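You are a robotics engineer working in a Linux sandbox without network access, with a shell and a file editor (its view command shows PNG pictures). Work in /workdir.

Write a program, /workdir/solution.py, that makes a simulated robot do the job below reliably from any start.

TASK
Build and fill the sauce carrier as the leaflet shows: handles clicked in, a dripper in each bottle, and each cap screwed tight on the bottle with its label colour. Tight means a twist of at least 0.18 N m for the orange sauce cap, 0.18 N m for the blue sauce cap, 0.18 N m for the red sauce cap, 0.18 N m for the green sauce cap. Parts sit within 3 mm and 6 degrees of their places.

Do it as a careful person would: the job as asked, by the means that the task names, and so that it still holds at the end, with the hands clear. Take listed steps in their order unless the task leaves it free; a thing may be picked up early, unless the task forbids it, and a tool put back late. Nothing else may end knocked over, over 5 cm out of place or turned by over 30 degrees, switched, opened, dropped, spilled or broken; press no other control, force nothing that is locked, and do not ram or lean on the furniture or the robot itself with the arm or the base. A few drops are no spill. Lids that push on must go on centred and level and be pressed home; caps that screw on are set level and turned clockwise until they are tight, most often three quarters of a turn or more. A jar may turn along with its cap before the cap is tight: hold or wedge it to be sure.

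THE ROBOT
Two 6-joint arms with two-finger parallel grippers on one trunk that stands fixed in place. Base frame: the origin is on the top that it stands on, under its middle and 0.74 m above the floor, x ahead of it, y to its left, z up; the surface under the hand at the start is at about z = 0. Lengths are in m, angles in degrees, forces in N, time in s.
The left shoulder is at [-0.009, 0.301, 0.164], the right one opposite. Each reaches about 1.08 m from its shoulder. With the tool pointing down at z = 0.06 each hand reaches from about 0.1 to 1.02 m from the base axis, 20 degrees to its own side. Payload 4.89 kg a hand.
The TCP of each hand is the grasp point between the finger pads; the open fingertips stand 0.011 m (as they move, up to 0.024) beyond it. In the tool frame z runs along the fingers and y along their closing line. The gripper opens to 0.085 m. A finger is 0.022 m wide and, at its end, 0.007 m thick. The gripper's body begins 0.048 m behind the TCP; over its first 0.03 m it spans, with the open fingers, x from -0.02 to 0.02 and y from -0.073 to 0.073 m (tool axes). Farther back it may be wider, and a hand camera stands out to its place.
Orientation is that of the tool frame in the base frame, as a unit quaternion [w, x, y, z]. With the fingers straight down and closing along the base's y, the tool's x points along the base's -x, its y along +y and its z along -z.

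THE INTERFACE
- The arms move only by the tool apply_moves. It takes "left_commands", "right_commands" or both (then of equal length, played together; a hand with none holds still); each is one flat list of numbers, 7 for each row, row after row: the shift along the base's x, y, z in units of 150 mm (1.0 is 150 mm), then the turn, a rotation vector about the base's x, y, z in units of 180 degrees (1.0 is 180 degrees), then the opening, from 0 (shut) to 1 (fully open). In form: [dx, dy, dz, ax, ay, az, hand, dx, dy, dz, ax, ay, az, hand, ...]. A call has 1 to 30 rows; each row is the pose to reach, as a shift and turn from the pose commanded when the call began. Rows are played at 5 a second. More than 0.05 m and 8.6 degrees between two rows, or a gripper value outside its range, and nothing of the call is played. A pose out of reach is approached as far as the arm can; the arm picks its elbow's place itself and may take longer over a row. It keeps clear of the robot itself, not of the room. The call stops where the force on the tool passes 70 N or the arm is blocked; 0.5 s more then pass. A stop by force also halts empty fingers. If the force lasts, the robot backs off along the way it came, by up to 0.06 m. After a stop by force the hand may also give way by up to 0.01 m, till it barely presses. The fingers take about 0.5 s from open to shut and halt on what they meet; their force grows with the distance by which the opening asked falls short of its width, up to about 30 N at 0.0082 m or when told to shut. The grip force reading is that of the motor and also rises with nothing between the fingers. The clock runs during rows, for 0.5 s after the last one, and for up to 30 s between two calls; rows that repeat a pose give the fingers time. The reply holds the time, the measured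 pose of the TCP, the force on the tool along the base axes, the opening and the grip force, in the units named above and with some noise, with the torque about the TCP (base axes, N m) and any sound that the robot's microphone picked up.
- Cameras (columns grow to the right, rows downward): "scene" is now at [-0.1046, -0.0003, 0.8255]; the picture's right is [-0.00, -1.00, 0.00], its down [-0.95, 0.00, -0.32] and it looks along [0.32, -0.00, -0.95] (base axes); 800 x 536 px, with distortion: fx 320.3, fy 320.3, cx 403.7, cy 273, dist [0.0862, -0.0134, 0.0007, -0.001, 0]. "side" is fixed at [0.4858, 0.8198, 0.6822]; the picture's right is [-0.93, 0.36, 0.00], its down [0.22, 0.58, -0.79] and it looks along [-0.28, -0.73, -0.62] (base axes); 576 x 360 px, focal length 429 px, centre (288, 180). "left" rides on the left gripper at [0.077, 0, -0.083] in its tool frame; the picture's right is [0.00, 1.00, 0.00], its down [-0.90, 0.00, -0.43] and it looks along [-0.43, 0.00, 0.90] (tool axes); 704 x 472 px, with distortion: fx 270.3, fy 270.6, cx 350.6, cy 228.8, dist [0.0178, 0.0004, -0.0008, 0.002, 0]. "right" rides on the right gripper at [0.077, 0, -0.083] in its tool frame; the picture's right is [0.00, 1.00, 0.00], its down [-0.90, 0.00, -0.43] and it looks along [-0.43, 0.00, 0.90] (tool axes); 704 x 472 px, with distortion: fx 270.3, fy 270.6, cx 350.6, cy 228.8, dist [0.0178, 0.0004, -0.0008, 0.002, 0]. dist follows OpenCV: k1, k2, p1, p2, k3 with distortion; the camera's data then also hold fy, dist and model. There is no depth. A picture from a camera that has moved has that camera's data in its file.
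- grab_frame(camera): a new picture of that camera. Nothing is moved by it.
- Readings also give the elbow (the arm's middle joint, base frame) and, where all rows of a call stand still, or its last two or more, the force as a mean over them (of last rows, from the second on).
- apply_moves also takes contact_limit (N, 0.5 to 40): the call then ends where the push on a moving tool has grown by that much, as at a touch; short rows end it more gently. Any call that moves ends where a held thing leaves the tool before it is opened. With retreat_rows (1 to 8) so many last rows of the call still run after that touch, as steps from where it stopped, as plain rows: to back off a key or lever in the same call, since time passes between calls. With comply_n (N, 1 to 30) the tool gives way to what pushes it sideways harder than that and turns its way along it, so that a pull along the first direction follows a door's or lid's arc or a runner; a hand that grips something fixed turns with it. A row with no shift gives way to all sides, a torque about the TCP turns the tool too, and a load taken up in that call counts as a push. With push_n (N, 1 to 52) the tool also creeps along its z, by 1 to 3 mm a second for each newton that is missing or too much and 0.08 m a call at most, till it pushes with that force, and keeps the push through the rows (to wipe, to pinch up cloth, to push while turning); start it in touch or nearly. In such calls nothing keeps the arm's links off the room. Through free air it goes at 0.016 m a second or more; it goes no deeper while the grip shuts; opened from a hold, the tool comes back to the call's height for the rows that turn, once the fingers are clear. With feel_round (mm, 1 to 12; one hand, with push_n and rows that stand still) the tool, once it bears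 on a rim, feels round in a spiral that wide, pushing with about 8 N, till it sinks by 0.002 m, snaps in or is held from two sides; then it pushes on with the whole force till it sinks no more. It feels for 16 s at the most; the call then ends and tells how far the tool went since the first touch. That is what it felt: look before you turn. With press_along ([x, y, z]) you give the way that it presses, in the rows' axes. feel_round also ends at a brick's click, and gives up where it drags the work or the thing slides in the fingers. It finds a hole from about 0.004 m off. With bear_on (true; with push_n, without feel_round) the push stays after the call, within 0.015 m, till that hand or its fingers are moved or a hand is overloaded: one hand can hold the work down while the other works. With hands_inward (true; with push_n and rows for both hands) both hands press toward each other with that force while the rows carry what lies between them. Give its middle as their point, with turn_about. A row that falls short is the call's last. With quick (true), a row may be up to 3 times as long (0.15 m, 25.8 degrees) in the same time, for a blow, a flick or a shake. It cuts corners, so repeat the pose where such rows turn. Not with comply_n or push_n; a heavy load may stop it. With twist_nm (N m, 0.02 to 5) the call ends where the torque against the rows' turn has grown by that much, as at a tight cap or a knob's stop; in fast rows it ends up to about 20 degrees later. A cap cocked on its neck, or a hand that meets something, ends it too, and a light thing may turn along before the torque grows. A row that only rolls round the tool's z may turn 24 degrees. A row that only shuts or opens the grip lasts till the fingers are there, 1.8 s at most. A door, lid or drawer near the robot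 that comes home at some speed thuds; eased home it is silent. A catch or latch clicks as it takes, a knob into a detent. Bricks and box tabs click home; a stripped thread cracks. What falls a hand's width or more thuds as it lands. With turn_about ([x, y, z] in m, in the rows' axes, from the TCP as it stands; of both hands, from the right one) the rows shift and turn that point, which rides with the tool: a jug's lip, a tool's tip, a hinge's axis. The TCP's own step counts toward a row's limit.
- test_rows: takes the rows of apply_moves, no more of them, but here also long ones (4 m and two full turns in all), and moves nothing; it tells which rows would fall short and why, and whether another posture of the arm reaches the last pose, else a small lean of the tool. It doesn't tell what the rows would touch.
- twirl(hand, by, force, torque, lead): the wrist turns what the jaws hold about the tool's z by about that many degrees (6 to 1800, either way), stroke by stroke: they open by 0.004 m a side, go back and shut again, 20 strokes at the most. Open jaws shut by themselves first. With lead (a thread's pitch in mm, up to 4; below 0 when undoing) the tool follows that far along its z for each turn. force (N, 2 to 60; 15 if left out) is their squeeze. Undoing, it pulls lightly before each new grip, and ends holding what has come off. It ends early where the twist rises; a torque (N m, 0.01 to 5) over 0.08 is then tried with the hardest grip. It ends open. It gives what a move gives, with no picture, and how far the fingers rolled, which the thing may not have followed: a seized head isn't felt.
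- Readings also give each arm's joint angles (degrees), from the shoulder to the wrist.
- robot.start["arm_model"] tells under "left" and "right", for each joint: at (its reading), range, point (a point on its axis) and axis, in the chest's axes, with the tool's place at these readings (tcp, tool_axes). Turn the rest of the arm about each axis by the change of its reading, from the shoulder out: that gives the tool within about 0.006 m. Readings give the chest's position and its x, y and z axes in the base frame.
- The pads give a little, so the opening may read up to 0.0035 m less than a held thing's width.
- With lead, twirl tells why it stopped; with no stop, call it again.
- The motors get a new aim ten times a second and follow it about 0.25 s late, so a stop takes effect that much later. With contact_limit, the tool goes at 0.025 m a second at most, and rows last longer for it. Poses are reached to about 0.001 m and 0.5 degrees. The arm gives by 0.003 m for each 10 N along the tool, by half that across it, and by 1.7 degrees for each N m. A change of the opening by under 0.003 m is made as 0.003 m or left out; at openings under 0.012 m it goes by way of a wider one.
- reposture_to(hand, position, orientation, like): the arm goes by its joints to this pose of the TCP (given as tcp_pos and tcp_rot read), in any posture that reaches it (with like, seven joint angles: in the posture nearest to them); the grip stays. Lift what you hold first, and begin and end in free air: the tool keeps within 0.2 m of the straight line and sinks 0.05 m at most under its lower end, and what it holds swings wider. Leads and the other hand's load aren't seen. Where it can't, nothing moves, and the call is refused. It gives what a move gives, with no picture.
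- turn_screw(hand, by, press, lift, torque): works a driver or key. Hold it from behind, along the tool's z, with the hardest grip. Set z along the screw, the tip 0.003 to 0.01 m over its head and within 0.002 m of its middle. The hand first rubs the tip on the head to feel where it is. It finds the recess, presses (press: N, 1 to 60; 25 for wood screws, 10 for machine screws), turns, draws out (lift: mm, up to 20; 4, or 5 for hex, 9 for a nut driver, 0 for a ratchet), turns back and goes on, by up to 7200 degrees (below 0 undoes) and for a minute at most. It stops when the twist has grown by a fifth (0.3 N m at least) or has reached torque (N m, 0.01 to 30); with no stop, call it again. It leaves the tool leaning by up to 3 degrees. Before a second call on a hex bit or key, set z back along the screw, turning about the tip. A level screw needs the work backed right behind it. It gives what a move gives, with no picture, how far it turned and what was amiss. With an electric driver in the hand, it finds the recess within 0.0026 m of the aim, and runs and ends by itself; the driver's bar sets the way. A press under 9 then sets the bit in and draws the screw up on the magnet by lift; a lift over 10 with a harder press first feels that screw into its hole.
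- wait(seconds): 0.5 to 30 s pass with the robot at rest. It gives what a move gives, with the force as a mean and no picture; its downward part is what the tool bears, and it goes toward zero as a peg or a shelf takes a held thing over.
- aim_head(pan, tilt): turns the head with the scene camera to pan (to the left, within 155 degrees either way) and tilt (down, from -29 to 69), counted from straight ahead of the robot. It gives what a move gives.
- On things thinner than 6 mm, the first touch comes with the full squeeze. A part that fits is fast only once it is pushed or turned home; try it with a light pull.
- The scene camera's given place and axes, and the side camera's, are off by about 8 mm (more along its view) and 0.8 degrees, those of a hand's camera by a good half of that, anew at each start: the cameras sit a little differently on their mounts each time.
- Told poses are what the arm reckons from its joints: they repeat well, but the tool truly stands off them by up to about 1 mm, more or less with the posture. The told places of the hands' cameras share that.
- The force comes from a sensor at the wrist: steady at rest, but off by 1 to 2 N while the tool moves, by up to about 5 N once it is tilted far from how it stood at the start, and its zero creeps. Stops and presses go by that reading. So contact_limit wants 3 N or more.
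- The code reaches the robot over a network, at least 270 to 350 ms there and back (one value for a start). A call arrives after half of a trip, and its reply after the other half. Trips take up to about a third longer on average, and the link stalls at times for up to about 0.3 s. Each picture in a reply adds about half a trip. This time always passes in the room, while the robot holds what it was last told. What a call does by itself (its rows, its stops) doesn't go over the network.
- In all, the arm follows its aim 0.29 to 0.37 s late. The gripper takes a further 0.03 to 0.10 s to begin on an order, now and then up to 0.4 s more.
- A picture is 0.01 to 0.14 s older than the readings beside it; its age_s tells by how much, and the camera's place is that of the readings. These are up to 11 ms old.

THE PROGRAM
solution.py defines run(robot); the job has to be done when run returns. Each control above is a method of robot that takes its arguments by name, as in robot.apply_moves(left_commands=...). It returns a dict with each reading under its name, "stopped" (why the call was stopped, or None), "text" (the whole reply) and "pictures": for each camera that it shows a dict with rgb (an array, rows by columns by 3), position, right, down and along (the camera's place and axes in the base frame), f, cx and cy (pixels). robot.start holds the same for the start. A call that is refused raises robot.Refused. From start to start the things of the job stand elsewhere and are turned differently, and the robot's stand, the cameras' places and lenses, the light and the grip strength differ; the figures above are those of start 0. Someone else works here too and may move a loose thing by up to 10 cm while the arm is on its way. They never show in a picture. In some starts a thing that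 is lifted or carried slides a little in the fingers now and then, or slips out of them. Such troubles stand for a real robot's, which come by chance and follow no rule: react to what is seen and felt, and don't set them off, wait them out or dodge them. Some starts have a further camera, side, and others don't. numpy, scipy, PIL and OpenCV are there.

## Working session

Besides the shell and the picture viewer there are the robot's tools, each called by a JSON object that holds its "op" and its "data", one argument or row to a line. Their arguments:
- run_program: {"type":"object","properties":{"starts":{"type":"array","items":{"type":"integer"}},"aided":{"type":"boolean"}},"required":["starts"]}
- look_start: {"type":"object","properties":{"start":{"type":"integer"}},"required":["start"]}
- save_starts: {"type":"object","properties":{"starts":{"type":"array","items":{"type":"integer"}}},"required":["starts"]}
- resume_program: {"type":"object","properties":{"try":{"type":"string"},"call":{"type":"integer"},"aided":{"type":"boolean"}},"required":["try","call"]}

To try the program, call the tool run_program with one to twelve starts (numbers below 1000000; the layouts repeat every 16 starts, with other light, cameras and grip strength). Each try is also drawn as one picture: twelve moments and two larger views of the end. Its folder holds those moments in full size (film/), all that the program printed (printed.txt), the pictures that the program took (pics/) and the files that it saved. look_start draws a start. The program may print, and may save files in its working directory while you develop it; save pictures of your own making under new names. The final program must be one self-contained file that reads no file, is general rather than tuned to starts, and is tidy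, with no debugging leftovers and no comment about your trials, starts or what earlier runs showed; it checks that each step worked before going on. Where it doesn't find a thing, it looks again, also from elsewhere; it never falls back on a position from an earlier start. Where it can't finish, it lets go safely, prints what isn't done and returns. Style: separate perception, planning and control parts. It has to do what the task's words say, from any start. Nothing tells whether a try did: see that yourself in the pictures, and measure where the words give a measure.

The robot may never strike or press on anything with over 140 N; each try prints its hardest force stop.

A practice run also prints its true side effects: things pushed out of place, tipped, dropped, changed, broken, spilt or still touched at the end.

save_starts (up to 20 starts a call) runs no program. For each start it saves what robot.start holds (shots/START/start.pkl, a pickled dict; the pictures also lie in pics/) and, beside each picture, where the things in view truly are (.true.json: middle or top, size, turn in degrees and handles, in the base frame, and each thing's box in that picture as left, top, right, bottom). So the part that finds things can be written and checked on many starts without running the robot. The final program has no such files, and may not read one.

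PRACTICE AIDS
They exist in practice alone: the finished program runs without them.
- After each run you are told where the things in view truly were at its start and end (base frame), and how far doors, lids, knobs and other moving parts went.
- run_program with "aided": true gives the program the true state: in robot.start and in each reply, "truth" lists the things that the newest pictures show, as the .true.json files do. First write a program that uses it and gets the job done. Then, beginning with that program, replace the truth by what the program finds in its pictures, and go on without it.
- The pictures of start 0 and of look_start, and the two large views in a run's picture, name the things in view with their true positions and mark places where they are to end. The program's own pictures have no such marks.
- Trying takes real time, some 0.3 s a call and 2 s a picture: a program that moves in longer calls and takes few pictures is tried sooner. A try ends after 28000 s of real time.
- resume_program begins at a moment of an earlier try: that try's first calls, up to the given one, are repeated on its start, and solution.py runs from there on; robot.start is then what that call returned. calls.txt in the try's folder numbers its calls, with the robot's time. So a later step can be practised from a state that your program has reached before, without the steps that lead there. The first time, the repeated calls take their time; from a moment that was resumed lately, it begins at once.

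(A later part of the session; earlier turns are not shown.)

```bash
cd /workdir && cat src/e_finding.py
```

```text
# ======================================================================================
# Perception: finding things and keeping track of them
# ======================================================================================

SIGHT = 0.52
CLOSE_SUPPORT = 0.35
QUICK_SEARCH, THOROUGH_SEARCH = 1.2e5, 2e6


@lru_cache(maxsize=None)
def sketch_of(shape, direction):
    """About eighty outline points and their tangents, as seen from this direction."""
    points, tangents = shape.outline(shape.middle + 0.35 * unit(np.array(direction, float)))
    chosen = np.unique(np.linspace(0, len(points) - 1, 80).astype(int))
    return points[chosen], tangents[chosen]


def colour_share(view, kind, colours, poses):
    pixels = view.project(apply(poses, kind.skin * MM))
    return view.share(view.picture.has_colour(colours, pixels), pixels)


def rough_scores(view, kind, colours, poses, coarseness):
    """How well colours and edges agree with a thing in each of the poses."""
    scores = colour_share(view, kind, colours, poses)
    scores[scores < 0.55] = 0
    eyes = apply(inverse(poses), [view.eye])[:, 0]
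    directions = np.round(3 * unit(eyes - kind.shape.middle))
    for direction in np.unique(directions[scores > 0], axis=0):
        alike = np.all(directions == direction, axis=1) & (scores > 0)
        scores[alike] *= view.share(*view.picture.rough_support(
            *sketch_of(kind.shape, tuple(direction)), inverse(view.pose) @ poses[alike], coarseness))
    return scores


def likely_poses(view, kind, colours, rest, area, floor_at, effort):
    """Searches an area (middle, radius), coarse to fine, for things in one resting pose.

    The best poses come first. None come if it would take more than `effort` trials.
    """
    radius = length(apply(rest, kind.shape.corners)[:, :2]).max()
    on_end = abs(rest[2, 2]) > 0.99
    coarsest = int(np.clip(np.round(np.log2(radius / 0.02)), 1, 3))
    step = 2 * MM * 2 ** coarsest
    yaws = np.arange(0, 2 * np.pi / (len(kind.spins) if on_end else 1), step / radius)
    turns = not (kind.is_round and on_end)
    span = step * np.arange(-(area[1] // step), area[1] // step + 1)
    places = grid(span, span, [0]) + area[0] * [1, 1, 0]
    places = places[length(places - view.eye) < SIGHT]
    around = np.r_[0.2 * circle(4), 0.6 * circle(6)] * radius + apply(rest, kind.skin * MM)[:, 2].mean() * Z
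    pixels = view.project(places[:, None] + around)
    places = places[view.share(view.picture.has_colour(colours, pixels), pixels) > 0]
    states = (places[:, None] + np.outer(yaws if turns else [0], Z)).reshape(-1, 3)
    for coarseness in range(coarsest, -1, -1):
        if not 0 < len(states) < effort:
            return np.zeros((0, 4, 4))
        poses = standing(np.c_[states[:, :2], floor_at(states)], states[:, 2]) @ rest
        scores = np.concatenate([rough_scores(view, kind, colours, poses[first:first + 20000], coarseness)
                                 for first in range(0, len(poses), 20000)])
        kept = np.argsort(-scores)[:min(1000, np.sum(scores > 0.3 * kind.least_support))]
        halves = np.array([-0.5, 0.5]) * MM * 2 ** coarseness
        states = (states[kept, None] + grid(halves, halves, halves / radius if turns else [0])).reshape(-1, 3)
    return poses[kept]


def distinct(poses, points, gap, count):
    """The first few poses that put the points at least `gap` from where the earlier ones do."""
    chosen = []
    while len(poses) and len(chosen) < count:
        chosen.append(poses[0])
        poses = poses[length(apply(poses, points) - apply(poses[0], points)).max(axis=1) > gap]
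    return chosen


def tint_of(view, points):
    """The logarithms of red over green and of green over blue at these points."""
    levels = np.log(sample(view.picture.rgb, view.project(points)) + 10)
    return np.median(-np.diff(levels, axis=1), axis=0)


def sighting(view, kind, pose):
    """The thing that the view shows at about this pose, or None."""
    yaw_sigma = 0 if kind.is_round and abs(pose[2, 2]) > 0.99 else 3 * DEG
    to_camera = inverse(view.pose)
    pose = nudged(pose, fit_edges([(view, kind.shape)], lambda step: [to_camera @ nudged(pose, step)],
                                  [5 * MM, 5 * MM, 0, 0, 0, yaw_sigma], (2.5, 1.4, 0.8)))
    match = EdgeMatch(view, kind.shape, pose, 1)
    skin = apply(pose, kind.skin * MM)
    skin = skin[view.shows(skin)]
    if (match.support < kind.least_support or match.in_sight < kind.least_in_sight or len(skin) < 2
            or view.picture.has_colour(kind.colours, view.project(skin)).mean() < 0.5):
        return None
    return Thing(kind, pose, tint_of(view, skin), match.support, match.weights.sum())


def best_sighting(view, kind, poses):
    seen = [sighting(view, kind, pose) for pose in poses]
    return max(filter(None, seen), key=lambda thing: thing.support, default=None)


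def fit_together(views, things, motion, sigma, spreads_px):
    """Refines the level motion that lays the things, as one body, onto the edges in their views.

    Gives the support and the motion.
    """
    pivot = shift(things[0].middle)
    turns = not (things[0].kind.is_round and things[0].upright)

    def moved(step):
        return nudged(pivot, step) @ inverse(pivot) @ motion

    pairs = [(view, thing.kind.shape) for view, thing in zip(views, things)]
    motion = moved(fit_edges(pairs, lambda step: inverse(views[0].pose) @ moved(step) @ [t.pose for t in things],
                             sigma * np.array([1, 1, 0, 0, 0, 10 * turns]), spreads_px))
    return support_of([EdgeMatch(*pair, motion @ thing.pose, 1.2) for pair, thing in zip(pairs, things)]), motion


def pose_in_hand(view, kind, tool_pose, expected):
    """The held part's pose in the tool frame, as the hand's camera shows it.

    One picture can't tell every slip from every other, so the likely ones are preferred:
    none at all, then a slide straight down.
    """
    shape = kind.shape if kind.shape.cones else kind.shape.crosswise
    to_camera, pads = inverse(view.pose) @ tool_pose, shift(0.019 * Z)

    def slipped(slip):
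        return nudged(pads, slip) @ inverse(pads) @ expected

    def fitted(slip):
        slip = slip + fit_edges([(view, shape)], lambda step: [to_camera @ slipped(slip + step)],
                                [0.25 * MM, 0.4 * MM, 0.3 * MM + 0.7 * MM * slip.any(), 0, 1.5 * DEG, 0], (2, 1.2))
        return EdgeMatch(view, shape, tool_pose @ slipped(slip), 1).mean_support, slip

    down = np.r_[-tool_pose[2, :3], 0, 0, 0]
    guesses = [(0, 0 * down)] + [(0.07, down * depth * MM) for depth in np.arange(2, 19, 2)]
    guesses += [(0.16, np.r_[X * size * MM, 0, 0, 0]) for size in (-8, -6, -4, -2, 2, 4, 6, 8)]
    guesses += [(0.12, np.r_[0, 0, 0, Y * size * DEG]) for size in (-16, -12, -8, -4, 4, 8, 12, 16)]
    fits = [(support - handicap, slip) for handicap, guess in guesses for support, slip in [fitted(guess)]]
    return slipped(max(fits, key=lambda fit: fit[0])[1] * [1, 0, 1, 0, 1, 0])


def face_plate_forward(view, base):
    """Turns the base's pose so that its brass plate is on its -y side. False if no plate shows."""
    plate = grid(np.linspace(-35, 35, 9), (-43, -40), [13]) * MM
    strips = [apply(base.pose, plate * [1, sign, 1]) for sign in (1, -1)]
    front, back = (np.median(sample(view.picture.rgb, view.project(strip))[:, 1]) for strip in strips)
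    if back > front:
        base.pose = base.pose @ turn(np.pi * Z)
    return min(view.shows(strip).mean() for strip in strips) > 0.8 and max(front, back) > 1.2 * min(front, back)


class Scene:
    """What is known of the things on the table. `phantoms` are sightings that proved false."""

    def __init__(self):
        self.things, self.phantoms = [], []

    def all_of(self, *kinds):
        return [thing for thing in self.things if thing.kind in kinds]

    def sure_of(self, *kinds):
        return [thing for thing in self.all_of(*kinds) if not thing.doubted]

    def besides(self, *things):
        return [thing for thing in self.things if not thing.doubted and thing not in things]

    def riders_of(self, carrier):
        return [thing for thing in self.things if thing.carrier is carrier]

    def missing(self, *kinds):
        return [kind for kind in kinds if len(self.sure_of(kind)) < kind.count]

    def floor_at(self, places):
        heights = np.zeros(len(places))
        for tray in self.all_of(*TRAYS):
            local = apply(inverse(tray.pose), places * [1, 1, 0] + TRAY_FLOOR * Z)
            heights[tray.kind.shape.bounds.distance(local) < 0] = TRAY_FLOOR
        return heights

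    def move(self, thing, pose):
        """Notes a thing's new pose. What it carries goes along with it."""
        for rider in self.riders_of(thing):
            self.move(rider, pose @ inverse(thing.pose) @ rider.pose)
        thing.pose = pose

    def sockets_for(self, kind):
        """The poses of the tray's sockets for this kind that hold nothing known."""
        poses = [tray.pose @ standing([x * MM, y * MM, TRAY_FLOOR], yaw * DEG)
                 for tray in self.all_of(kind.tray) for x, y, yaw in kind.sockets]
        return [pose for pose in poses if not any(map(Thing(kind, pose).overlaps, self.sure_of(kind)))]

    def haunts(self, kind):
        """The areas (middle, radius) where missing things of this kind are most likely."""
        lost = [(thing.middle, 0.13) for thing in self.all_of(kind) if thing.doubted]
        if len(self.all_of(kind)) == kind.count:
            return lost
        return lost + [(tray.middle, 0.16) for tray in self.all_of(kind.tray)]

    def update(self, view, sought=(), widen=0.0):
        """Checks the loose things that the view should show, and searches it for missing ones."""
        for kind in KINDS:
            for thing in self.all_of(kind):
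                if thing.state == LOOSE and not thing.carrier:
                    self.check(view, thing)
            self._tell_sauces_apart(kind)
            if kind in sought and self.missing(kind):
                self._seek(view, kind, widen)

    def check(self, view, thing):
        """Corrects the pose of a thing that stands free, or marks it as doubted."""
        view, kind = view.past(self.besides(thing)), thing.kind
        distance = length(thing.middle - view.eye)
        in_sight = EdgeMatch(view, kind.shape, thing.pose, 1).in_sight if distance < SIGHT else 0
        if in_sight < kind.least_in_sight:
            return
        sunk = (kind in PARTS) * (self.floor_at(thing.middle[None])[0] - thing.corners[:, 2].min())
        seen = sighting(view, kind, raised(thing.pose, sunk))
        if seen is None:
            thing.doubted |= kind in PARTS and distance < 0.8 * SIGHT and in_sight > kind.least_in_sight + 0.15
            return
        if abs(sunk) > MM or seen.extent > 0.85 * thing.extent:
            self.move(thing, seen.pose)
            thing.tint, thing.extent = seen.tint, seen.extent
        thing.doubted = False

    def measure(self, view, thing):
        """Corrects a thing's pose from a close look. False if it is not there.

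        Parts that sit snugly in a carrier have many edges that look alike, so they and the
        carrier are first fitted as one.
        """
        whole = thing.carrier if thing.carrier and thing.kind.sockets else thing
        group = [whole] + [rider for rider in self.riders_of(whole) if rider.kind.sockets and not rider.doubted]
        views = [view.past(self.besides(member)) for member in group]
        fits = [fit_together(views, group, shift(offset), 4 * MM, (2.5, 1.4, 0.8))
                for offset in np.r_[[0 * Z], circle(4) * 3 * MM]]
        support, motion = max(fits, key=lambda fit: fit[0] - 10 * length(apply(fit[1], thing.middle) - thing.middle))
        own_support, own_motion = fit_together([view.past(self.besides(thing))], [thing], motion, 0.5 * MM, (1.2, 0.8))
        if (support if thing is whole else own_support) < CLOSE_SUPPORT:
            thing.doubted = thing.state == LOOSE
            return False
        own_pose = own_motion @ thing.pose
        self.move(whole, motion @ whole.pose)
        self.move(thing, own_pose)
        thing.doubted = False
        return True

    def disbelieve(self, thing):
        """Notes that the fingers found nothing where this thing was seen."""
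        self.phantoms.append(Thing(thing.kind, thing.pose))
        self.things.remove(thing)

    def _seek(self, view, kind, widen):
        for socket in self.sockets_for(kind):
            seen = sighting(view.past(self.besides()), kind, socket)
            if seen and length(seen.pose[:3, 3] - socket[:3, 3]) < 5 * MM:
                seen.pose, seen.carrier = socket, self.all_of(kind.tray)[0]
                self._add(seen)
        if widen or not kind.sockets or len(self.all_of(kind)) == kind.count:
            for middle, radius in self.haunts(kind):
                self._search(view, kind, (middle, radius + widen), THOROUGH_SEARCH)
        if kind.tray is None:
            self._search(view, kind, (view.eye, SIGHT), THOROUGH_SEARCH if widen else QUICK_SEARCH)
        if not self.missing(*TRAYS) and not self.all_of(LEAFLET):
            corners = np.vstack([tray.corners for tray in self.all_of(*TRAYS)])
            behind_trays = [corners[:, 0].max() + 0.015, (corners[:, 1].min() + corners[:, 1].max()) / 2, 0]
            self.things.append(Thing(LEAFLET, shift(behind_trays)))

    def _search(self, view, kind, area, effort):
        floor_at = self.floor_at if kind in PARTS else lambda places: np.zeros(len(places))
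        for rest in kind.resting_poses:
            if not self.missing(kind):
                return
            found = {thing.sauce for thing in self.sure_of(kind)}
            colours = [colour for colour, sauce in zip(kind.colours, SAUCES) if sauce not in found]
            clear_view = view.past(self.besides())
            poses = likely_poses(clear_view, kind, colours, rest, area, floor_at, effort)
            seen = []
            for spot in distinct(poses, [kind.shape.middle], 0.02, kind.count + 2):
                nearby = poses[length(apply(poses - spot, [kind.shape.middle])[:, 0]) <= 0.02]
                tries = distinct(nearby, kind.shape.bounds.corners, 4 * MM, 3)
                seen.append(best_sighting(clear_view, kind, tries))
            for thing in sorted(filter(None, seen), key=lambda thing: -thing.support):
                if kind is not BASE or face_plate_forward(clear_view, thing):
                    self._add(thing)

    def _add(self, new):
        rivals = self.besides() if new.kind in PARTS else self.sure_of(*FIXTURES)
        rivals = [thing for thing in rivals if thing is not new.carrier]
        rivals += [phantom for phantom in self.phantoms if phantom.kind is new.kind]
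        if not self.missing(new.kind) or any(new.overlaps(thing) for thing in rivals):
            return
        alike = self.all_of(new.kind)
        stale = [thing for thing in alike if thing.doubted]
        if len(alike) == new.kind.count or any(new.overlaps(thing) for thing in stale):
            self.things.remove(min(stale, key=lambda thing: length(thing.middle - new.middle)))
        self.things.append(new)
        self._tell_sauces_apart(new.kind)

    def _tell_sauces_apart(self, kind):
        things = self.sure_of(kind)
        if kind.tints and things:
            unlike = cdist([thing.tint for thing in things], kind.tints, "sqeuclidean")
            for row, column in zip(*linear_sum_assignment(unlike)):
                things[row].sauce = SAUCES[column]
```

```bash
cd /workdir && cat src/f_arm.py src/g_plans.py
```

```text
# ======================================================================================
# Planning: the arms and the room that they need
# ======================================================================================

TOOL_DOWN = turn(Y * np.pi)
CRUISE = 0.42
BERTH = 0.02
TRAVEL_WEIGHTS = np.array([0.6, 1, 1, 0.33, 0.33, 0.2])

# A capsule is a row of seven numbers: two end points and a radius.
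CAMERA_POLE = np.array([[0, 0, 0, 0, 0, 0.075, 0.058], [-0.1, 0, 0.11, 0.055, 0, 0.11, 0.033],
                        [-0.01, 0, 0.12, -0.17, 0, 0.85, 0.03]])
HAND_CAPSULES = np.array([[-0.03, 0, -0.1, 0.08, 0, -0.1, 0.036], [0, -0.05, -0.055, 0, 0.05, -0.055, 0.04],
                          [0, -0.04, -0.01, 0, 0.04, -0.01, 0.03]])


class Linkage:
    """One arm, elbow up and wrist outward.

    A posture is the arm's heading, the reach and height of the wrist from the shoulder, and the
    tool's pitch, roll and spin from straight down. The methods take and give stacks of them.
    """

    UPPER_ARM, FOREARM, OFFSET, WRIST, TOOL = 0.425, 0.392, 0.134, 0.1, 0.242
    LOW = np.array([-168 * DEG, 0.06, -0.1, -100 * DEG, -72 * DEG, -172 * DEG])
    HIGH = np.array([168 * DEG, 0.92, 0.47, 100 * DEG, 72 * DEG, 172 * DEG])
    COLUMN, HOUSING, UPPER, ELBOW, LOWER = range(5)

    def __init__(self, shoulder):
        self.shoulder = np.asarray(shoulder, float)
        self.outward = np.sign(shoulder[1])

    def _angles(self, postures):
        """The upper arm's angle from upright, and the elbow's bend."""
        reach, height, pitch = postures.T[1:4]
        out, up = reach - self.WRIST * np.cos(pitch), height + self.WRIST * np.sin(pitch)
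        excess = out ** 2 + up ** 2 - self.UPPER_ARM ** 2 - self.FOREARM ** 2
        bend = np.arccos(np.clip(excess / (2 * self.UPPER_ARM * self.FOREARM), -1, 1))
        lead = np.arctan2(self.FOREARM * np.sin(bend), self.UPPER_ARM + self.FOREARM * np.cos(bend))
        return np.arctan2(out, up) - lead, bend

    def _wrists(self, postures):
        heading, reach, height = postures.T[:3, :, None]
        ahead = np.cos(heading) * X + np.sin(heading) * Y
        aside = self.outward * np.cross(ahead, Z)
        return self.shoulder + reach * ahead + self.OFFSET * aside + height * Z, ahead, aside

    def poses(self, postures):
        turned = Rotation.from_rotvec(postures[:, :1] * Z) * Rotation.from_euler("YXZ", postures[:, 3:])
        return shift(self._wrists(postures)[0]) @ turn(turned.as_rotvec()) @ TOOL_DOWN @ shift(self.TOOL * Z)

    def postures(self, poses):
        """The nearest posture for each tool pose; `allows` tells whether it is a real one."""
        x, y, z = (poses[:, :3, 3] - self.TOOL * poses[:, :3, 2] - self.shoulder).T
        reach = np.sqrt(np.maximum(x * x + y * y - self.OFFSET ** 2, 0))
        heading = wrapped(np.arctan2(y, x) + self.outward * np.arctan2(self.OFFSET, reach))
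        local = turn(-heading[:, None] * Z) @ poses @ TOOL_DOWN
        return np.c_[heading, reach, z, np.arctan2(local[:, 0, 2], local[:, 2, 2]),
                     np.arcsin(np.clip(-local[:, 1, 2], -1, 1)), np.arctan2(local[:, 1, 0], local[:, 1, 1])]

    def allows(self, postures):
        upper, bend = self._angles(postures)
        wrist_bend = upper + bend - postures[:, 3]
        return (np.all((postures >= self.LOW) & (postures <= self.HIGH), axis=1)
                & (np.abs(upper) < 90 * DEG) & (bend > 20 * DEG) & (bend < 160 * DEG)
                & (wrist_bend > -60 * DEG) & (wrist_bend < 265 * DEG))

    def capsules(self, postures):
        """Column, shoulder housing, upper arm, elbow, forearm and three wrist links, by posture."""
        wrist, ahead, aside = self._wrists(postures)
        upper, pitch = self._angles(postures)[0][:, None], postures[:, 3:4]
        shoulder, tool = self.shoulder + 0 * wrist, self.poses(postures)[:, :3, 2]
        elbow = shoulder + self.UPPER_ARM * (np.sin(upper) * ahead + np.cos(upper) * Z)
        knuckle = wrist - self.WRIST * (np.cos(pitch) * ahead - np.sin(pitch) * Z)
        links = [(shoulder - 0.16 * Z, shoulder + 0.02 * Z, 0.063),
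                 (shoulder + 0.038 * aside, shoulder + 0.158 * aside, 0.06),
                 (shoulder + 0.138 * aside, elbow + 0.138 * aside, 0.05),
                 (elbow + 0.027 * aside, elbow + 0.147 * aside, 0.055),
                 (elbow + 0.007 * aside, knuckle - 0.127 * aside, 0.04),
                 (knuckle - 0.147 * aside, knuckle, 0.041), (knuckle, wrist, 0.043),
                 (wrist - 0.02 * tool, wrist + 0.14 * tool, 0.041)]
        return np.stack([np.c_[start, end, np.full(len(end), radius)] for start, end, radius in links], axis=1)


def beads(capsules, count):
    """Spheres (x, y, z, radius) along capsules; the capsules' axis of the array becomes theirs."""
    first, last = capsules[..., [0, 1, 2, 6]], capsules[..., 3:]
    return np.concatenate(list(np.linspace(first, last, count)), axis=-2)


def capsule_gaps(spheres, capsules):
    """By posture, the least gap between any of its spheres and any of its capsules."""
    axes = capsules[..., None, :, 3:6] - capsules[..., None, :, :3]
    offsets = spheres[..., None, :3] - capsules[..., None, :, :3]
    along = np.clip(np.sum(offsets * axes, axis=-1) / np.sum(axes * axes, axis=-1), 0, 1)
    gaps = length(offsets - along[..., None] * axes) - spheres[..., 3:] - capsules[..., None, :, 6]
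    return gaps.min(axis=(1, 2))


def shape_of(capsules):
    shape = Shape()
    for capsule in capsules:
        axis, radius = capsule[3:6] - capsule[:3], capsule[6] / MM
        frame = shift(capsule[:3]) @ turn(Rotation.align_vectors([axis], [Z])[0].as_rotvec())
        shape.lathe([(-0.7 * radius, radius), (length(axis) / MM + 0.7 * radius, radius)], frame)
    return shape


@lru_cache(maxsize=None)
def hand_spheres(width):
    """Spheres that fill the fingers, the palm and the camera's housings, in the tool frame."""
    spheres = []
    for box in hand_shape(width).solids + CAMERA_HOUSINGS.solids:
        size = box.high - box.low
        counts = np.ceil(size / np.clip(1.4 * size.min(), 0.008, 0.021)).astype(int)
        middles = box.low + (grid(*map(np.arange, counts)) + 0.5) * size / counts
        spheres.append(np.c_[middles, np.full(len(middles), 0.35 * length(size / counts))])
    return np.vstack(spheres)


@dataclass
class Room:
    """What one arm has to keep clear of: things, capsules, and the planes round its work."""
    linkage: Linkage
    things: list
    capsules: np.ndarray
    floor: float
    wall: float
    ceiling = 0.68
    robot_berth = 0.031

    def gaps_to_things(self, spheres):
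        gaps = np.full(spheres.shape[:-1], 2 * BERTH)
        for thing in self.things:
            shape = thing.kind.shape
            extent = length(shape.bounds.high - shape.middle)
            near = length(spheres[..., :3] - thing.middle) - spheres[..., 3] < extent + gaps
            local = apply(inverse(thing.pose), spheres[near, :3])
            nearer = shape.bounds.distance(local) - spheres[near, 3] < gaps[near]
            near[near] = nearer
            if nearer.any():
                gaps[near] = np.minimum(gaps[near], shape.distance(local[nearer]) - spheres[near, 3])
        return gaps.min(axis=-1)

    def clearance(self, postures, width, load=np.zeros((0, 3))):
        """By posture, the least gap round the arm, the hand and the points of its load."""
        result = np.full(len(postures), -1.0)
        allowed = self.linkage.allows(postures)
        if not allowed.any():
            return result
        own, poses = self.linkage.capsules(postures[allowed]), self.linkage.poses(postures[allowed])
        held = np.r_[hand_spheres(round(width, 3)), np.c_[load, np.zeros(len(load))]]
        hand = np.dstack([apply(poses, held[:, :3]), np.tile(held[:, 3], (len(poses), 1))])
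        front = np.hstack([hand, beads(own[:, Linkage.LOWER + 1:], 5)])
        moving = np.hstack([front, beads(own[:, Linkage.UPPER:Linkage.LOWER + 1], 9)])
        x, _, z, radius = np.moveaxis(front, -1, 0)
        planes = np.min([z - self.floor, self.wall - x, self.ceiling - z] - radius, axis=(0, 2))
        robot = np.min([capsule_gaps(moving, self.capsules), capsule_gaps(front, own[:, :Linkage.ELBOW]),
                        capsule_gaps(hand, own[:, [Linkage.LOWER]]) + 0.01], axis=0)
        things = self.gaps_to_things(np.hstack([moving, beads(own[:, [Linkage.HOUSING]], 4)]))
        result[allowed] = np.min([planes, things, 3 * (robot - self.robot_berth)], axis=0)
        return result

    def free_headings(self, posture):
        """The range that the arm can swing through before its shoulder housing nears a thing."""
        ends = []
        for limit in Linkage.LOW[0], Linkage.HIGH[0]:
            sweep = np.linspace(posture, np.r_[limit, posture[1:]], 80)
            gaps = self.gaps_to_things(beads(self.linkage.capsules(sweep)[:, [Linkage.HOUSING]], 4))
            ends.append(sweep[np.cumprod(gaps >= min(gaps[0], 0.6 * BERTH)).sum() - 1, 0])
        return ends

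    def _waypoints(self, ends, count=160):
        """Postures to pass through: above both ends of a way, and scattered round them."""
        above = [np.r_[end[:2], height, end[3:5] * level, end[5]] for end in ends for level in (1, 0)
                 for height in (end[2] + 0.04, (end[2] + CRUISE) / 2, CRUISE)]
        low, high = ends.min(axis=0) - 0.7, ends.max(axis=0) + 0.7
        low[1:5], high[1:5] = (0.22, 0.3, 0, 0), (0.65, CRUISE + 0.01, 0, 0)
        return np.r_[np.unique(np.round(above, 3), axis=0), np.random.default_rng(0).uniform(low, high, (count, 6))]

    def route(self, start, goal, width, load=np.zeros((0, 3))):
        """The postures to go through from start to goal, or None if no free way is found.

        The way keeps a full berth, but for its ends, which may be in tight places.
        """
        ends = np.array([start, goal])
        end_gaps = self.clearance(ends, width, load)
        extra = self._waypoints(ends)
        nodes = np.r_[ends, extra[self.clearance(extra, width, load) > min(BERTH, end_gaps.max())]]

        @lru_cache(maxsize=None)
        def is_free(a, b):
            way = np.linspace(nodes[a], nodes[b], int(costs[a, b] / 0.014))
            from_ends = cdist(way * TRAVEL_WEIGHTS, ends * TRAVEL_WEIGHTS)
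            needed = np.minimum((end_gaps - 1.5 * MM + np.maximum(from_ends - 0.06, 0) / 6).min(axis=1), BERTH)
            return all(np.all(self.clearance(way[first::4], width, load) >= needed[first::4])
                       for first in (2, 0, 1, 3))

        costs = cdist(nodes * TRAVEL_WEIGHTS, nodes * TRAVEL_WEIGHTS) + 0.1
        for _ in range(500):
            totals, previous = dijkstra(costs, indices=1, return_predecessors=True)
            if np.isinf(totals[0]):
                break
            path = [0]
            while path[-1] != 1:
                path.append(previous[path[-1]])
            blocked = next((leg for leg in zip(path, path[1:]) if not is_free(*sorted(leg))), None)
            if blocked is None:
                return nodes[path[1:]]
            costs[blocked] = costs[blocked[::-1]] = 0
        return None


# ======================================================================================
# Planning: the steps, and which hand does them how
# ======================================================================================

STAND_OFF = 0.07
LIFT = 0.06
HOVER = 0.022
FINGER_PLAY = 0.014
CAP_GRIP = 0.006


@dataclass(frozen=True)
class Seat:
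    """Where the leaflet puts a part in the base's frame, and how deep it slides in (mm, degrees)."""
    kind: Kind
    place: tuple
    depth: float
    yaw: float = 0.0
    sauce: str = ""

    def __str__(self):
        return f"{self.sauce} {self.kind.name}".strip()

    def pose_on(self, base_pose):
        return base_pose @ standing(np.array(self.place) * MM, self.yaw * DEG)

    def takes(self, thing):
        return thing.kind is self.kind and thing.state == LOOSE and thing.sauce in ("", self.sauce)


CELLS = tuple(zip(SAUCES, (-85.5, -28.5, 28.5, 85.5)))
LEAFLET_STEPS = ([Seat(SLAT, (0, y, 12), 60) for y in (-30.65, 30.65)],
                 [Seat(DIVIDER, (x, 0, 12), 55, yaw=90) for x in (0, -57, 57)],
                 [Seat(BOTTLE, (x, 0, 12), 60, sauce=sauce) for sauce, x in CELLS],
                 [Seat(DRIPPER, (x, 0, 145), 9, sauce=sauce) for sauce, x in CELLS],
                 [Seat(CAP, (x, 0, 146), 21, sauce=sauce) for sauce, x in CELLS],
                 [Seat(HANDLE, (x, 0, 53), 19) for x in (-128.4, 128.4)])
SEATS = [seat for step in LEAFLET_STEPS for seat in step]


@lru_cache(maxsize=None)
def grips_of(kind):
    """The pinch of each grip, and the tool's poses in the part's frame by grip and spin."""
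    pinches, grips = [], []
    for pinch in kind.pinches:
        across = np.arctan2(-pinch.closing[0], pinch.closing[1])
        for lean in sorted({sign * lean for lean in pinch.leans for sign in (1, -1)}):
            grip = (standing(np.array(pinch.point) * MM, across) @ TOOL_DOWN @ turn(Y * lean * DEG)
                    @ shift(Z * (pinch.bite * MM - fingertip(pinch.width * MM))))
            pinches.append(pinch)
            grips.append(turn(np.outer(kind.spins, Z * DEG)) @ grip)
    return pinches, np.array(grips)


@dataclass
class Transfer:
    """One hand takes a part by `grip` and sets it down at `goal @ spin`."""
    side: str
    pinch: Pinch
    grip: np.ndarray
    goal: np.ndarray
    spin: np.ndarray
    cost: float


class Planner:
    """Chooses hands, grips, viewpoints and ways. `posture_of(side)` tells where an arm is now."""

    def __init__(self, scene, linkages, posture_of):
        self.scene, self.linkages, self.posture_of = scene, linkages, posture_of

    def room(self, side, things=None, other_parked=True):
        """The room for one arm, with the other arm parked or where it is now."""
        other = OTHER[side]
        posture = (self.parking(other) if other_parked else self.posture_of(other))[None]
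        hand = apply(self.linkages[other].poses(posture)[0], HAND_CAPSULES[:, :6].reshape(-1, 3))
        capsules = np.r_[CAMERA_POLE, self.linkages[other].capsules(posture)[0],
                         np.c_[hand.reshape(-1, 6), HAND_CAPSULES[:, 6]]]
        leaflets = self.scene.all_of(LEAFLET)
        return Room(self.linkages[side], self.obstacles() if things is None else things, capsules,
                    floor=0.0 if leaflets else 0.26,
                    wall=leaflets[0].corners[:, 0].max() + 0.03 if leaflets else 0.6)

    def obstacles(self, *without):
        return [thing for thing in self.scene.things if thing.state != HELD and thing not in without]

    def free_headings(self, side):
        return Room(self.linkages[side], self.obstacles(), CAMERA_POLE, 0, 0).free_headings(self.posture_of(side))

    def parking(self, side):
        """The posture in which an arm is least in the other's way."""
        heading = np.clip(self.linkages[side].outward * 150 * DEG, *self.free_headings(side))
        return np.array([heading, 0.36, CRUISE, 0, 0, 0])

    def station_costs(self, side, poses, lines):
        """The cost of working at each tool pose, and the postures there; infinite where it can't.

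        Each of the `lines` is (things, opening, function): the function gives poses that the
        tool must be able to pass too.
        """
        linkage, (low, high) = self.linkages[side], self.free_headings(side)
        postures, gaps = linkage.postures(poses), np.full(len(poses), 0.012)
        room = self.room(side)
        for room.things, opening, passes in lines:
            for share in 0, 1, 0.3, 0.6:
                alive = gaps > MM
                if alive.any():
                    passed = linkage.postures(passes(poses[alive], share))
                    same_turn = np.abs(passed - postures[alive]).max(axis=1) < 1
                    usable = same_turn & (low <= passed[:, 0]) & (passed[:, 0] <= high)
                    gaps[alive] = np.minimum(gaps[alive], room.clearance(passed, opening)) * usable
        tilts = np.arccos(np.clip(-poses[:, 2, 2], -1, 1))
        return np.where(gaps > MM, 1.5 * tilts + 30 * (0.012 - gaps), np.inf), postures

    def holds(self, side, kind, pose, rise, things):
        """The costs and postures, by grip and spin, of holding a part at this pose."""
        pinches, grips = grips_of(kind)
        costs, postures = np.full(grips.shape[:2], np.inf), np.zeros(grips.shape[:2] + (6,))
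        for pinch in kind.pinches:
            chosen = np.array([[other is pinch] for other in pinches]) & (np.abs((pose @ grips)[..., 2, 1]) < 0.1)
            if chosen.any():
                costs[chosen], postures[chosen] = self.station_costs(side, pose @ grips[chosen], [
                    (things + [Thing(kind, pose)], pinch.width * MM + FINGER_PLAY,
                     lambda poses, share: backed_off(poses, share * STAND_OFF)),
                    (things, pinch.width * MM, lambda poses, share: raised(poses, share * rise))])
        return costs, postures

    def _best_transfer(self, kind, picks, places, goal):
        pinches, grips = grips_of(kind)
        options = []
        for side in picks.keys() & places.keys():
            (pick_costs, starts), (place_costs, ends) = picks[side], places[side]
            travel = (length((starts - self.posture_of(side)) * TRAVEL_WEIGHTS)[:, :, None]
                      + length((starts[:, :, None] - ends[:, None]) * TRAVEL_WEIGHTS))
            costs = pick_costs[:, :, None] + 1.2 * place_costs[:, None] + 0.12 * travel
            grip, first, last = np.unravel_index(np.argmin(costs), costs.shape)
            options.append(Transfer(side, pinches[grip], grips[grip, first], goal,
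                                    grips[grip, last] @ inverse(grips[grip, first]), costs.min()))
        return min((option for option in options if option.cost < np.inf), key=lambda o: o.cost, default=None)

    def _able_hands(self, kind, pose, rise, things, sides=SIDES):
        holds = {side: self.holds(side, kind, pose, rise, things) for side in sides}
        return {side: hold for side, hold in holds.items() if hold[0].min() < np.inf}

    def transfer(self, thing, goal, rise, things=None):
        """How to bring a part to its goal, or to a spot from where that can be done; else None."""
        kind, things = thing.kind, self.obstacles(thing) if things is None else things
        picks = self._able_hands(kind, thing.pose, LIFT, things)
        places = self._able_hands(kind, goal, rise, things) if picks else {}
        direct = self._best_transfer(kind, picks, places, goal)
        if direct or not places or not kind.is_round:
            return direct
        for spot in self.free_spots(thing, (thing.middle + goal[:3, 3]) / 2):
            stops = self._able_hands(kind, spot, LIFT, things, picks.keys() | places.keys())
            first_leg = self._best_transfer(kind, picks, stops, spot)
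            if first_leg and self._best_transfer(kind, stops, places, goal):
                return first_leg
        return None

    def free_spots(self, thing, near):
        """Upright poses for a part on the bare table or tray between the arms, the nearest first."""
        sides = [linkage.shoulder[1] for linkage in self.linkages.values()]
        spots = grid(np.arange(0, 0.46, 0.05), np.arange(min(sides), max(sides), 0.05), [0])
        spots[:, 2] = self.scene.floor_at(spots)
        girth = length(thing.kind.shape.corners[:, :2]).max()
        probes = spots[:, None] + np.r_[[Z * 0], circle(12), 2 * circle(12)] * girth * 0.75 + 5 * MM * Z
        free = capsule_gaps(np.c_[spots, spots[:, 2] + girth][:, None], CAMERA_POLE) > BERTH
        for other in self.obstacles(thing):
            free &= other.distance(probes).min(axis=1) > 4 * MM
        spots = spots[free]
        return standing(spots[np.argsort(length(spots - near))[:40]])

    def turning(self, top, things):
        """The hand and the range of postures for turning a cap with its top at this point, or None."""
        options = []
        for side, linkage in self.linkages.items():
            postures = np.repeat(linkage.postures((shift(top + CAP_GRIP * Z) @ TOOL_DOWN)[None]), 35, axis=0)
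            postures[:, 5] = np.linspace(165, -165, 35) * DEG
            costs, _ = self.station_costs(side, linkage.poses(postures), [
                (things, CAP_WIDTH + FINGER_PLAY, lambda poses, share: backed_off(poses, share * STAND_OFF))])
            for able, run in itertools.groupby(zip(costs < np.inf, postures), key=lambda pair: pair[0]):
                run = np.array([posture for _, posture in run])
                if able and len(run) > 9:
                    travel = length((run[0] - self.posture_of(side)) * TRAVEL_WEIGHTS)
                    options.append((travel - 0.1 * len(run), side, run))
        return min(options, key=lambda option: option[0])[1:] if options else None

    def pressing(self, handle):
        """The hand and tool pose for pressing on a handle's grip with shut fingers, or None."""
        top = handle.pose @ shift(HANDLE.shape.bounds.high * Z)
        poses = np.array([top @ turn(Z * spin) @ TOOL_DOWN @ turn(Y * lean) @ shift(-fingertip(0) * Z)
                          for spin, lean in grid((0, 90, 180, 270), (0, 12, -12)) * DEG])
        lines = [(self.obstacles(handle), 0, lambda poses, share: backed_off(poses, share * STAND_OFF))]
        options = [(cost + 0.12 * length((posture - self.posture_of(side)) * TRAVEL_WEIGHTS), side, pose)
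                   for side in SIDES for cost, posture, pose in zip(*self.station_costs(side, poses, lines), poses)]
        cost, side, pose = min(options, key=lambda option: option[0])
        return (side, pose) if cost < np.inf else None

    def can_finish_on(self, base_pose):
        """Whether the caps and handles, which need the most room, can be fitted with the base here."""
        things = self.scene.all_of(LEAFLET, *TRAYS) + [Thing(BASE, base_pose)]
        things += [Thing(seat.kind, seat.pose_on(base_pose)) for seat in SEATS if seat.kind in (BOTTLE, CAP)]
        tops = [apply(thing.pose, CAP.shape.bounds.high * Z) for thing in things if thing.kind is CAP]
        if not all(self.turning(top, things) for top in tops):
            return False
        seats = LEAFLET_STEPS[-1]
        return any(all(self.transfer(handle, seat.pose_on(base_pose), seat.depth * MM + HOVER, things)
                       for handle, seat in zip(handles, seats))
                   for handles in itertools.permutations(self.scene.all_of(HANDLE)))

    def base_shift(self, base):
        """The smallest slide of the base that brings all its seats within reach, or None."""
        things = self.obstacles(base)
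        steps = grid(*[np.arange(-90, 91, 15) * MM] * 2, [0], [0], [0], np.arange(-60, 61, 12) * DEG)
        picks = self._able_hands(BASE, base.pose, 0, things)
        for step in steps[np.argsort(length(steps * [1, 1, 0, 0, 0, 0.09]))]:
            way = np.array([nudged(base.pose, step * share) for share in (1, 0.7, 0.4)])
            swept = apply(way, BASE.shape.points[::5])
            if all(thing.distance(swept).min() > 6 * MM for thing in things) and self.can_finish_on(way[0]):
                slide = self._best_transfer(BASE, picks, self._able_hands(BASE, way[0], 0, things), way[0])
                if slide and slide.spin[0, 0] > 0:
                    return slide
        return None

    def viewpoints(self, target, earlier_eyes):
        """The (side, posture) pairs for a look at the target, the best first."""
        poses = np.array([standing(target, yaw) @ turn(Y * tilt) @ backed_off(TOOL_DOWN, distance) for
                          yaw, tilt, distance in grid(np.arange(12) * 30 * DEG, np.arange(-2, 3) * 18 * DEG,
                                                      (0.24, 0.32, 0.39))])
        poses = poses[poses[:, 2, 3] > 0.22]
        eyes = (poses @ NOMINAL_MOUNT)[:, :3, 3]
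        spots = target + np.r_[0.02 * circle(3), 0.09 * circle(5)]
        rays = np.linspace(eyes[:, None], spots, 12)[2:-1].transpose(1, 2, 0, 3)
        rays = np.concatenate([rays, 0 * rays[..., :1]], axis=-1)
        novelty = sum(np.exp(-(length(eyes - eye) / 0.09) ** 2) for eye in earlier_eyes)
        options = []
        for side in SIDES:
            room = self.room(side)
            costs, postures = self.station_costs(side, poses, [(room.things, FULLY_OPEN, lambda poses, _: poses)])
            own = self.linkages[side].capsules(postures)[:, :Linkage.ELBOW]
            hidden = np.mean([np.min([capsule_gaps(ray, own), capsule_gaps(ray, room.capsules),
                                      room.gaps_to_things(ray)], axis=0) < 0.005
                              for ray in rays.swapaxes(0, 1)], axis=0)
            costs = (0.3 * costs + 2 * hidden + novelty + 3 * length(eyes - target)
                     + 0.4 * length((postures - self.posture_of(side)) * TRAVEL_WEIGHTS))
            options += [(cost, side, posture) for cost, posture in zip(costs, postures) if cost < np.inf]
        return [option[1:] for option in sorted(options, key=lambda option: option[0])]

    def next_target(self, kinds, looks):
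        """The spot where missing things most likely are, given the (view, target) looks so far."""
        spots = grid(np.arange(-0.15, 0.5, 0.04), np.arange(-0.6, 1.1, 0.04), [0.02])
        known = self.scene.all_of(*FIXTURES)
        anchors = [thing.middle for thing in known] or [np.array([0.3, 0.2, 0])]
        odds = np.exp(-cdist(spots, anchors).min(axis=1) / 0.3)
        sweep = 0.25
        if set(kinds) & set(FIXTURES):
            sweep = 0.14
            odds *= np.exp(-((spots[:, 0] - 0.38) / 0.2) ** 2)
            for thing in self.scene.sure_of(*FIXTURES):
                odds *= np.clip(thing.distance(spots) / 0.12, 0.02, 1)
        for middle, radius in (haunt for kind in kinds for haunt in self.scene.haunts(kind)):
            odds += 20 * np.exp(-(length(spots - middle) / (radius + 0.05)) ** 2)
        for view, target in looks:
            apart = length(spots - target)
            odds *= 1 - 0.9 * view.shows(spots) * np.exp(-(apart / sweep) ** 4)
            odds *= 1 - 0.6 * np.exp(-(apart / 0.08) ** 2)
        return spots[np.argmax(odds)]
```

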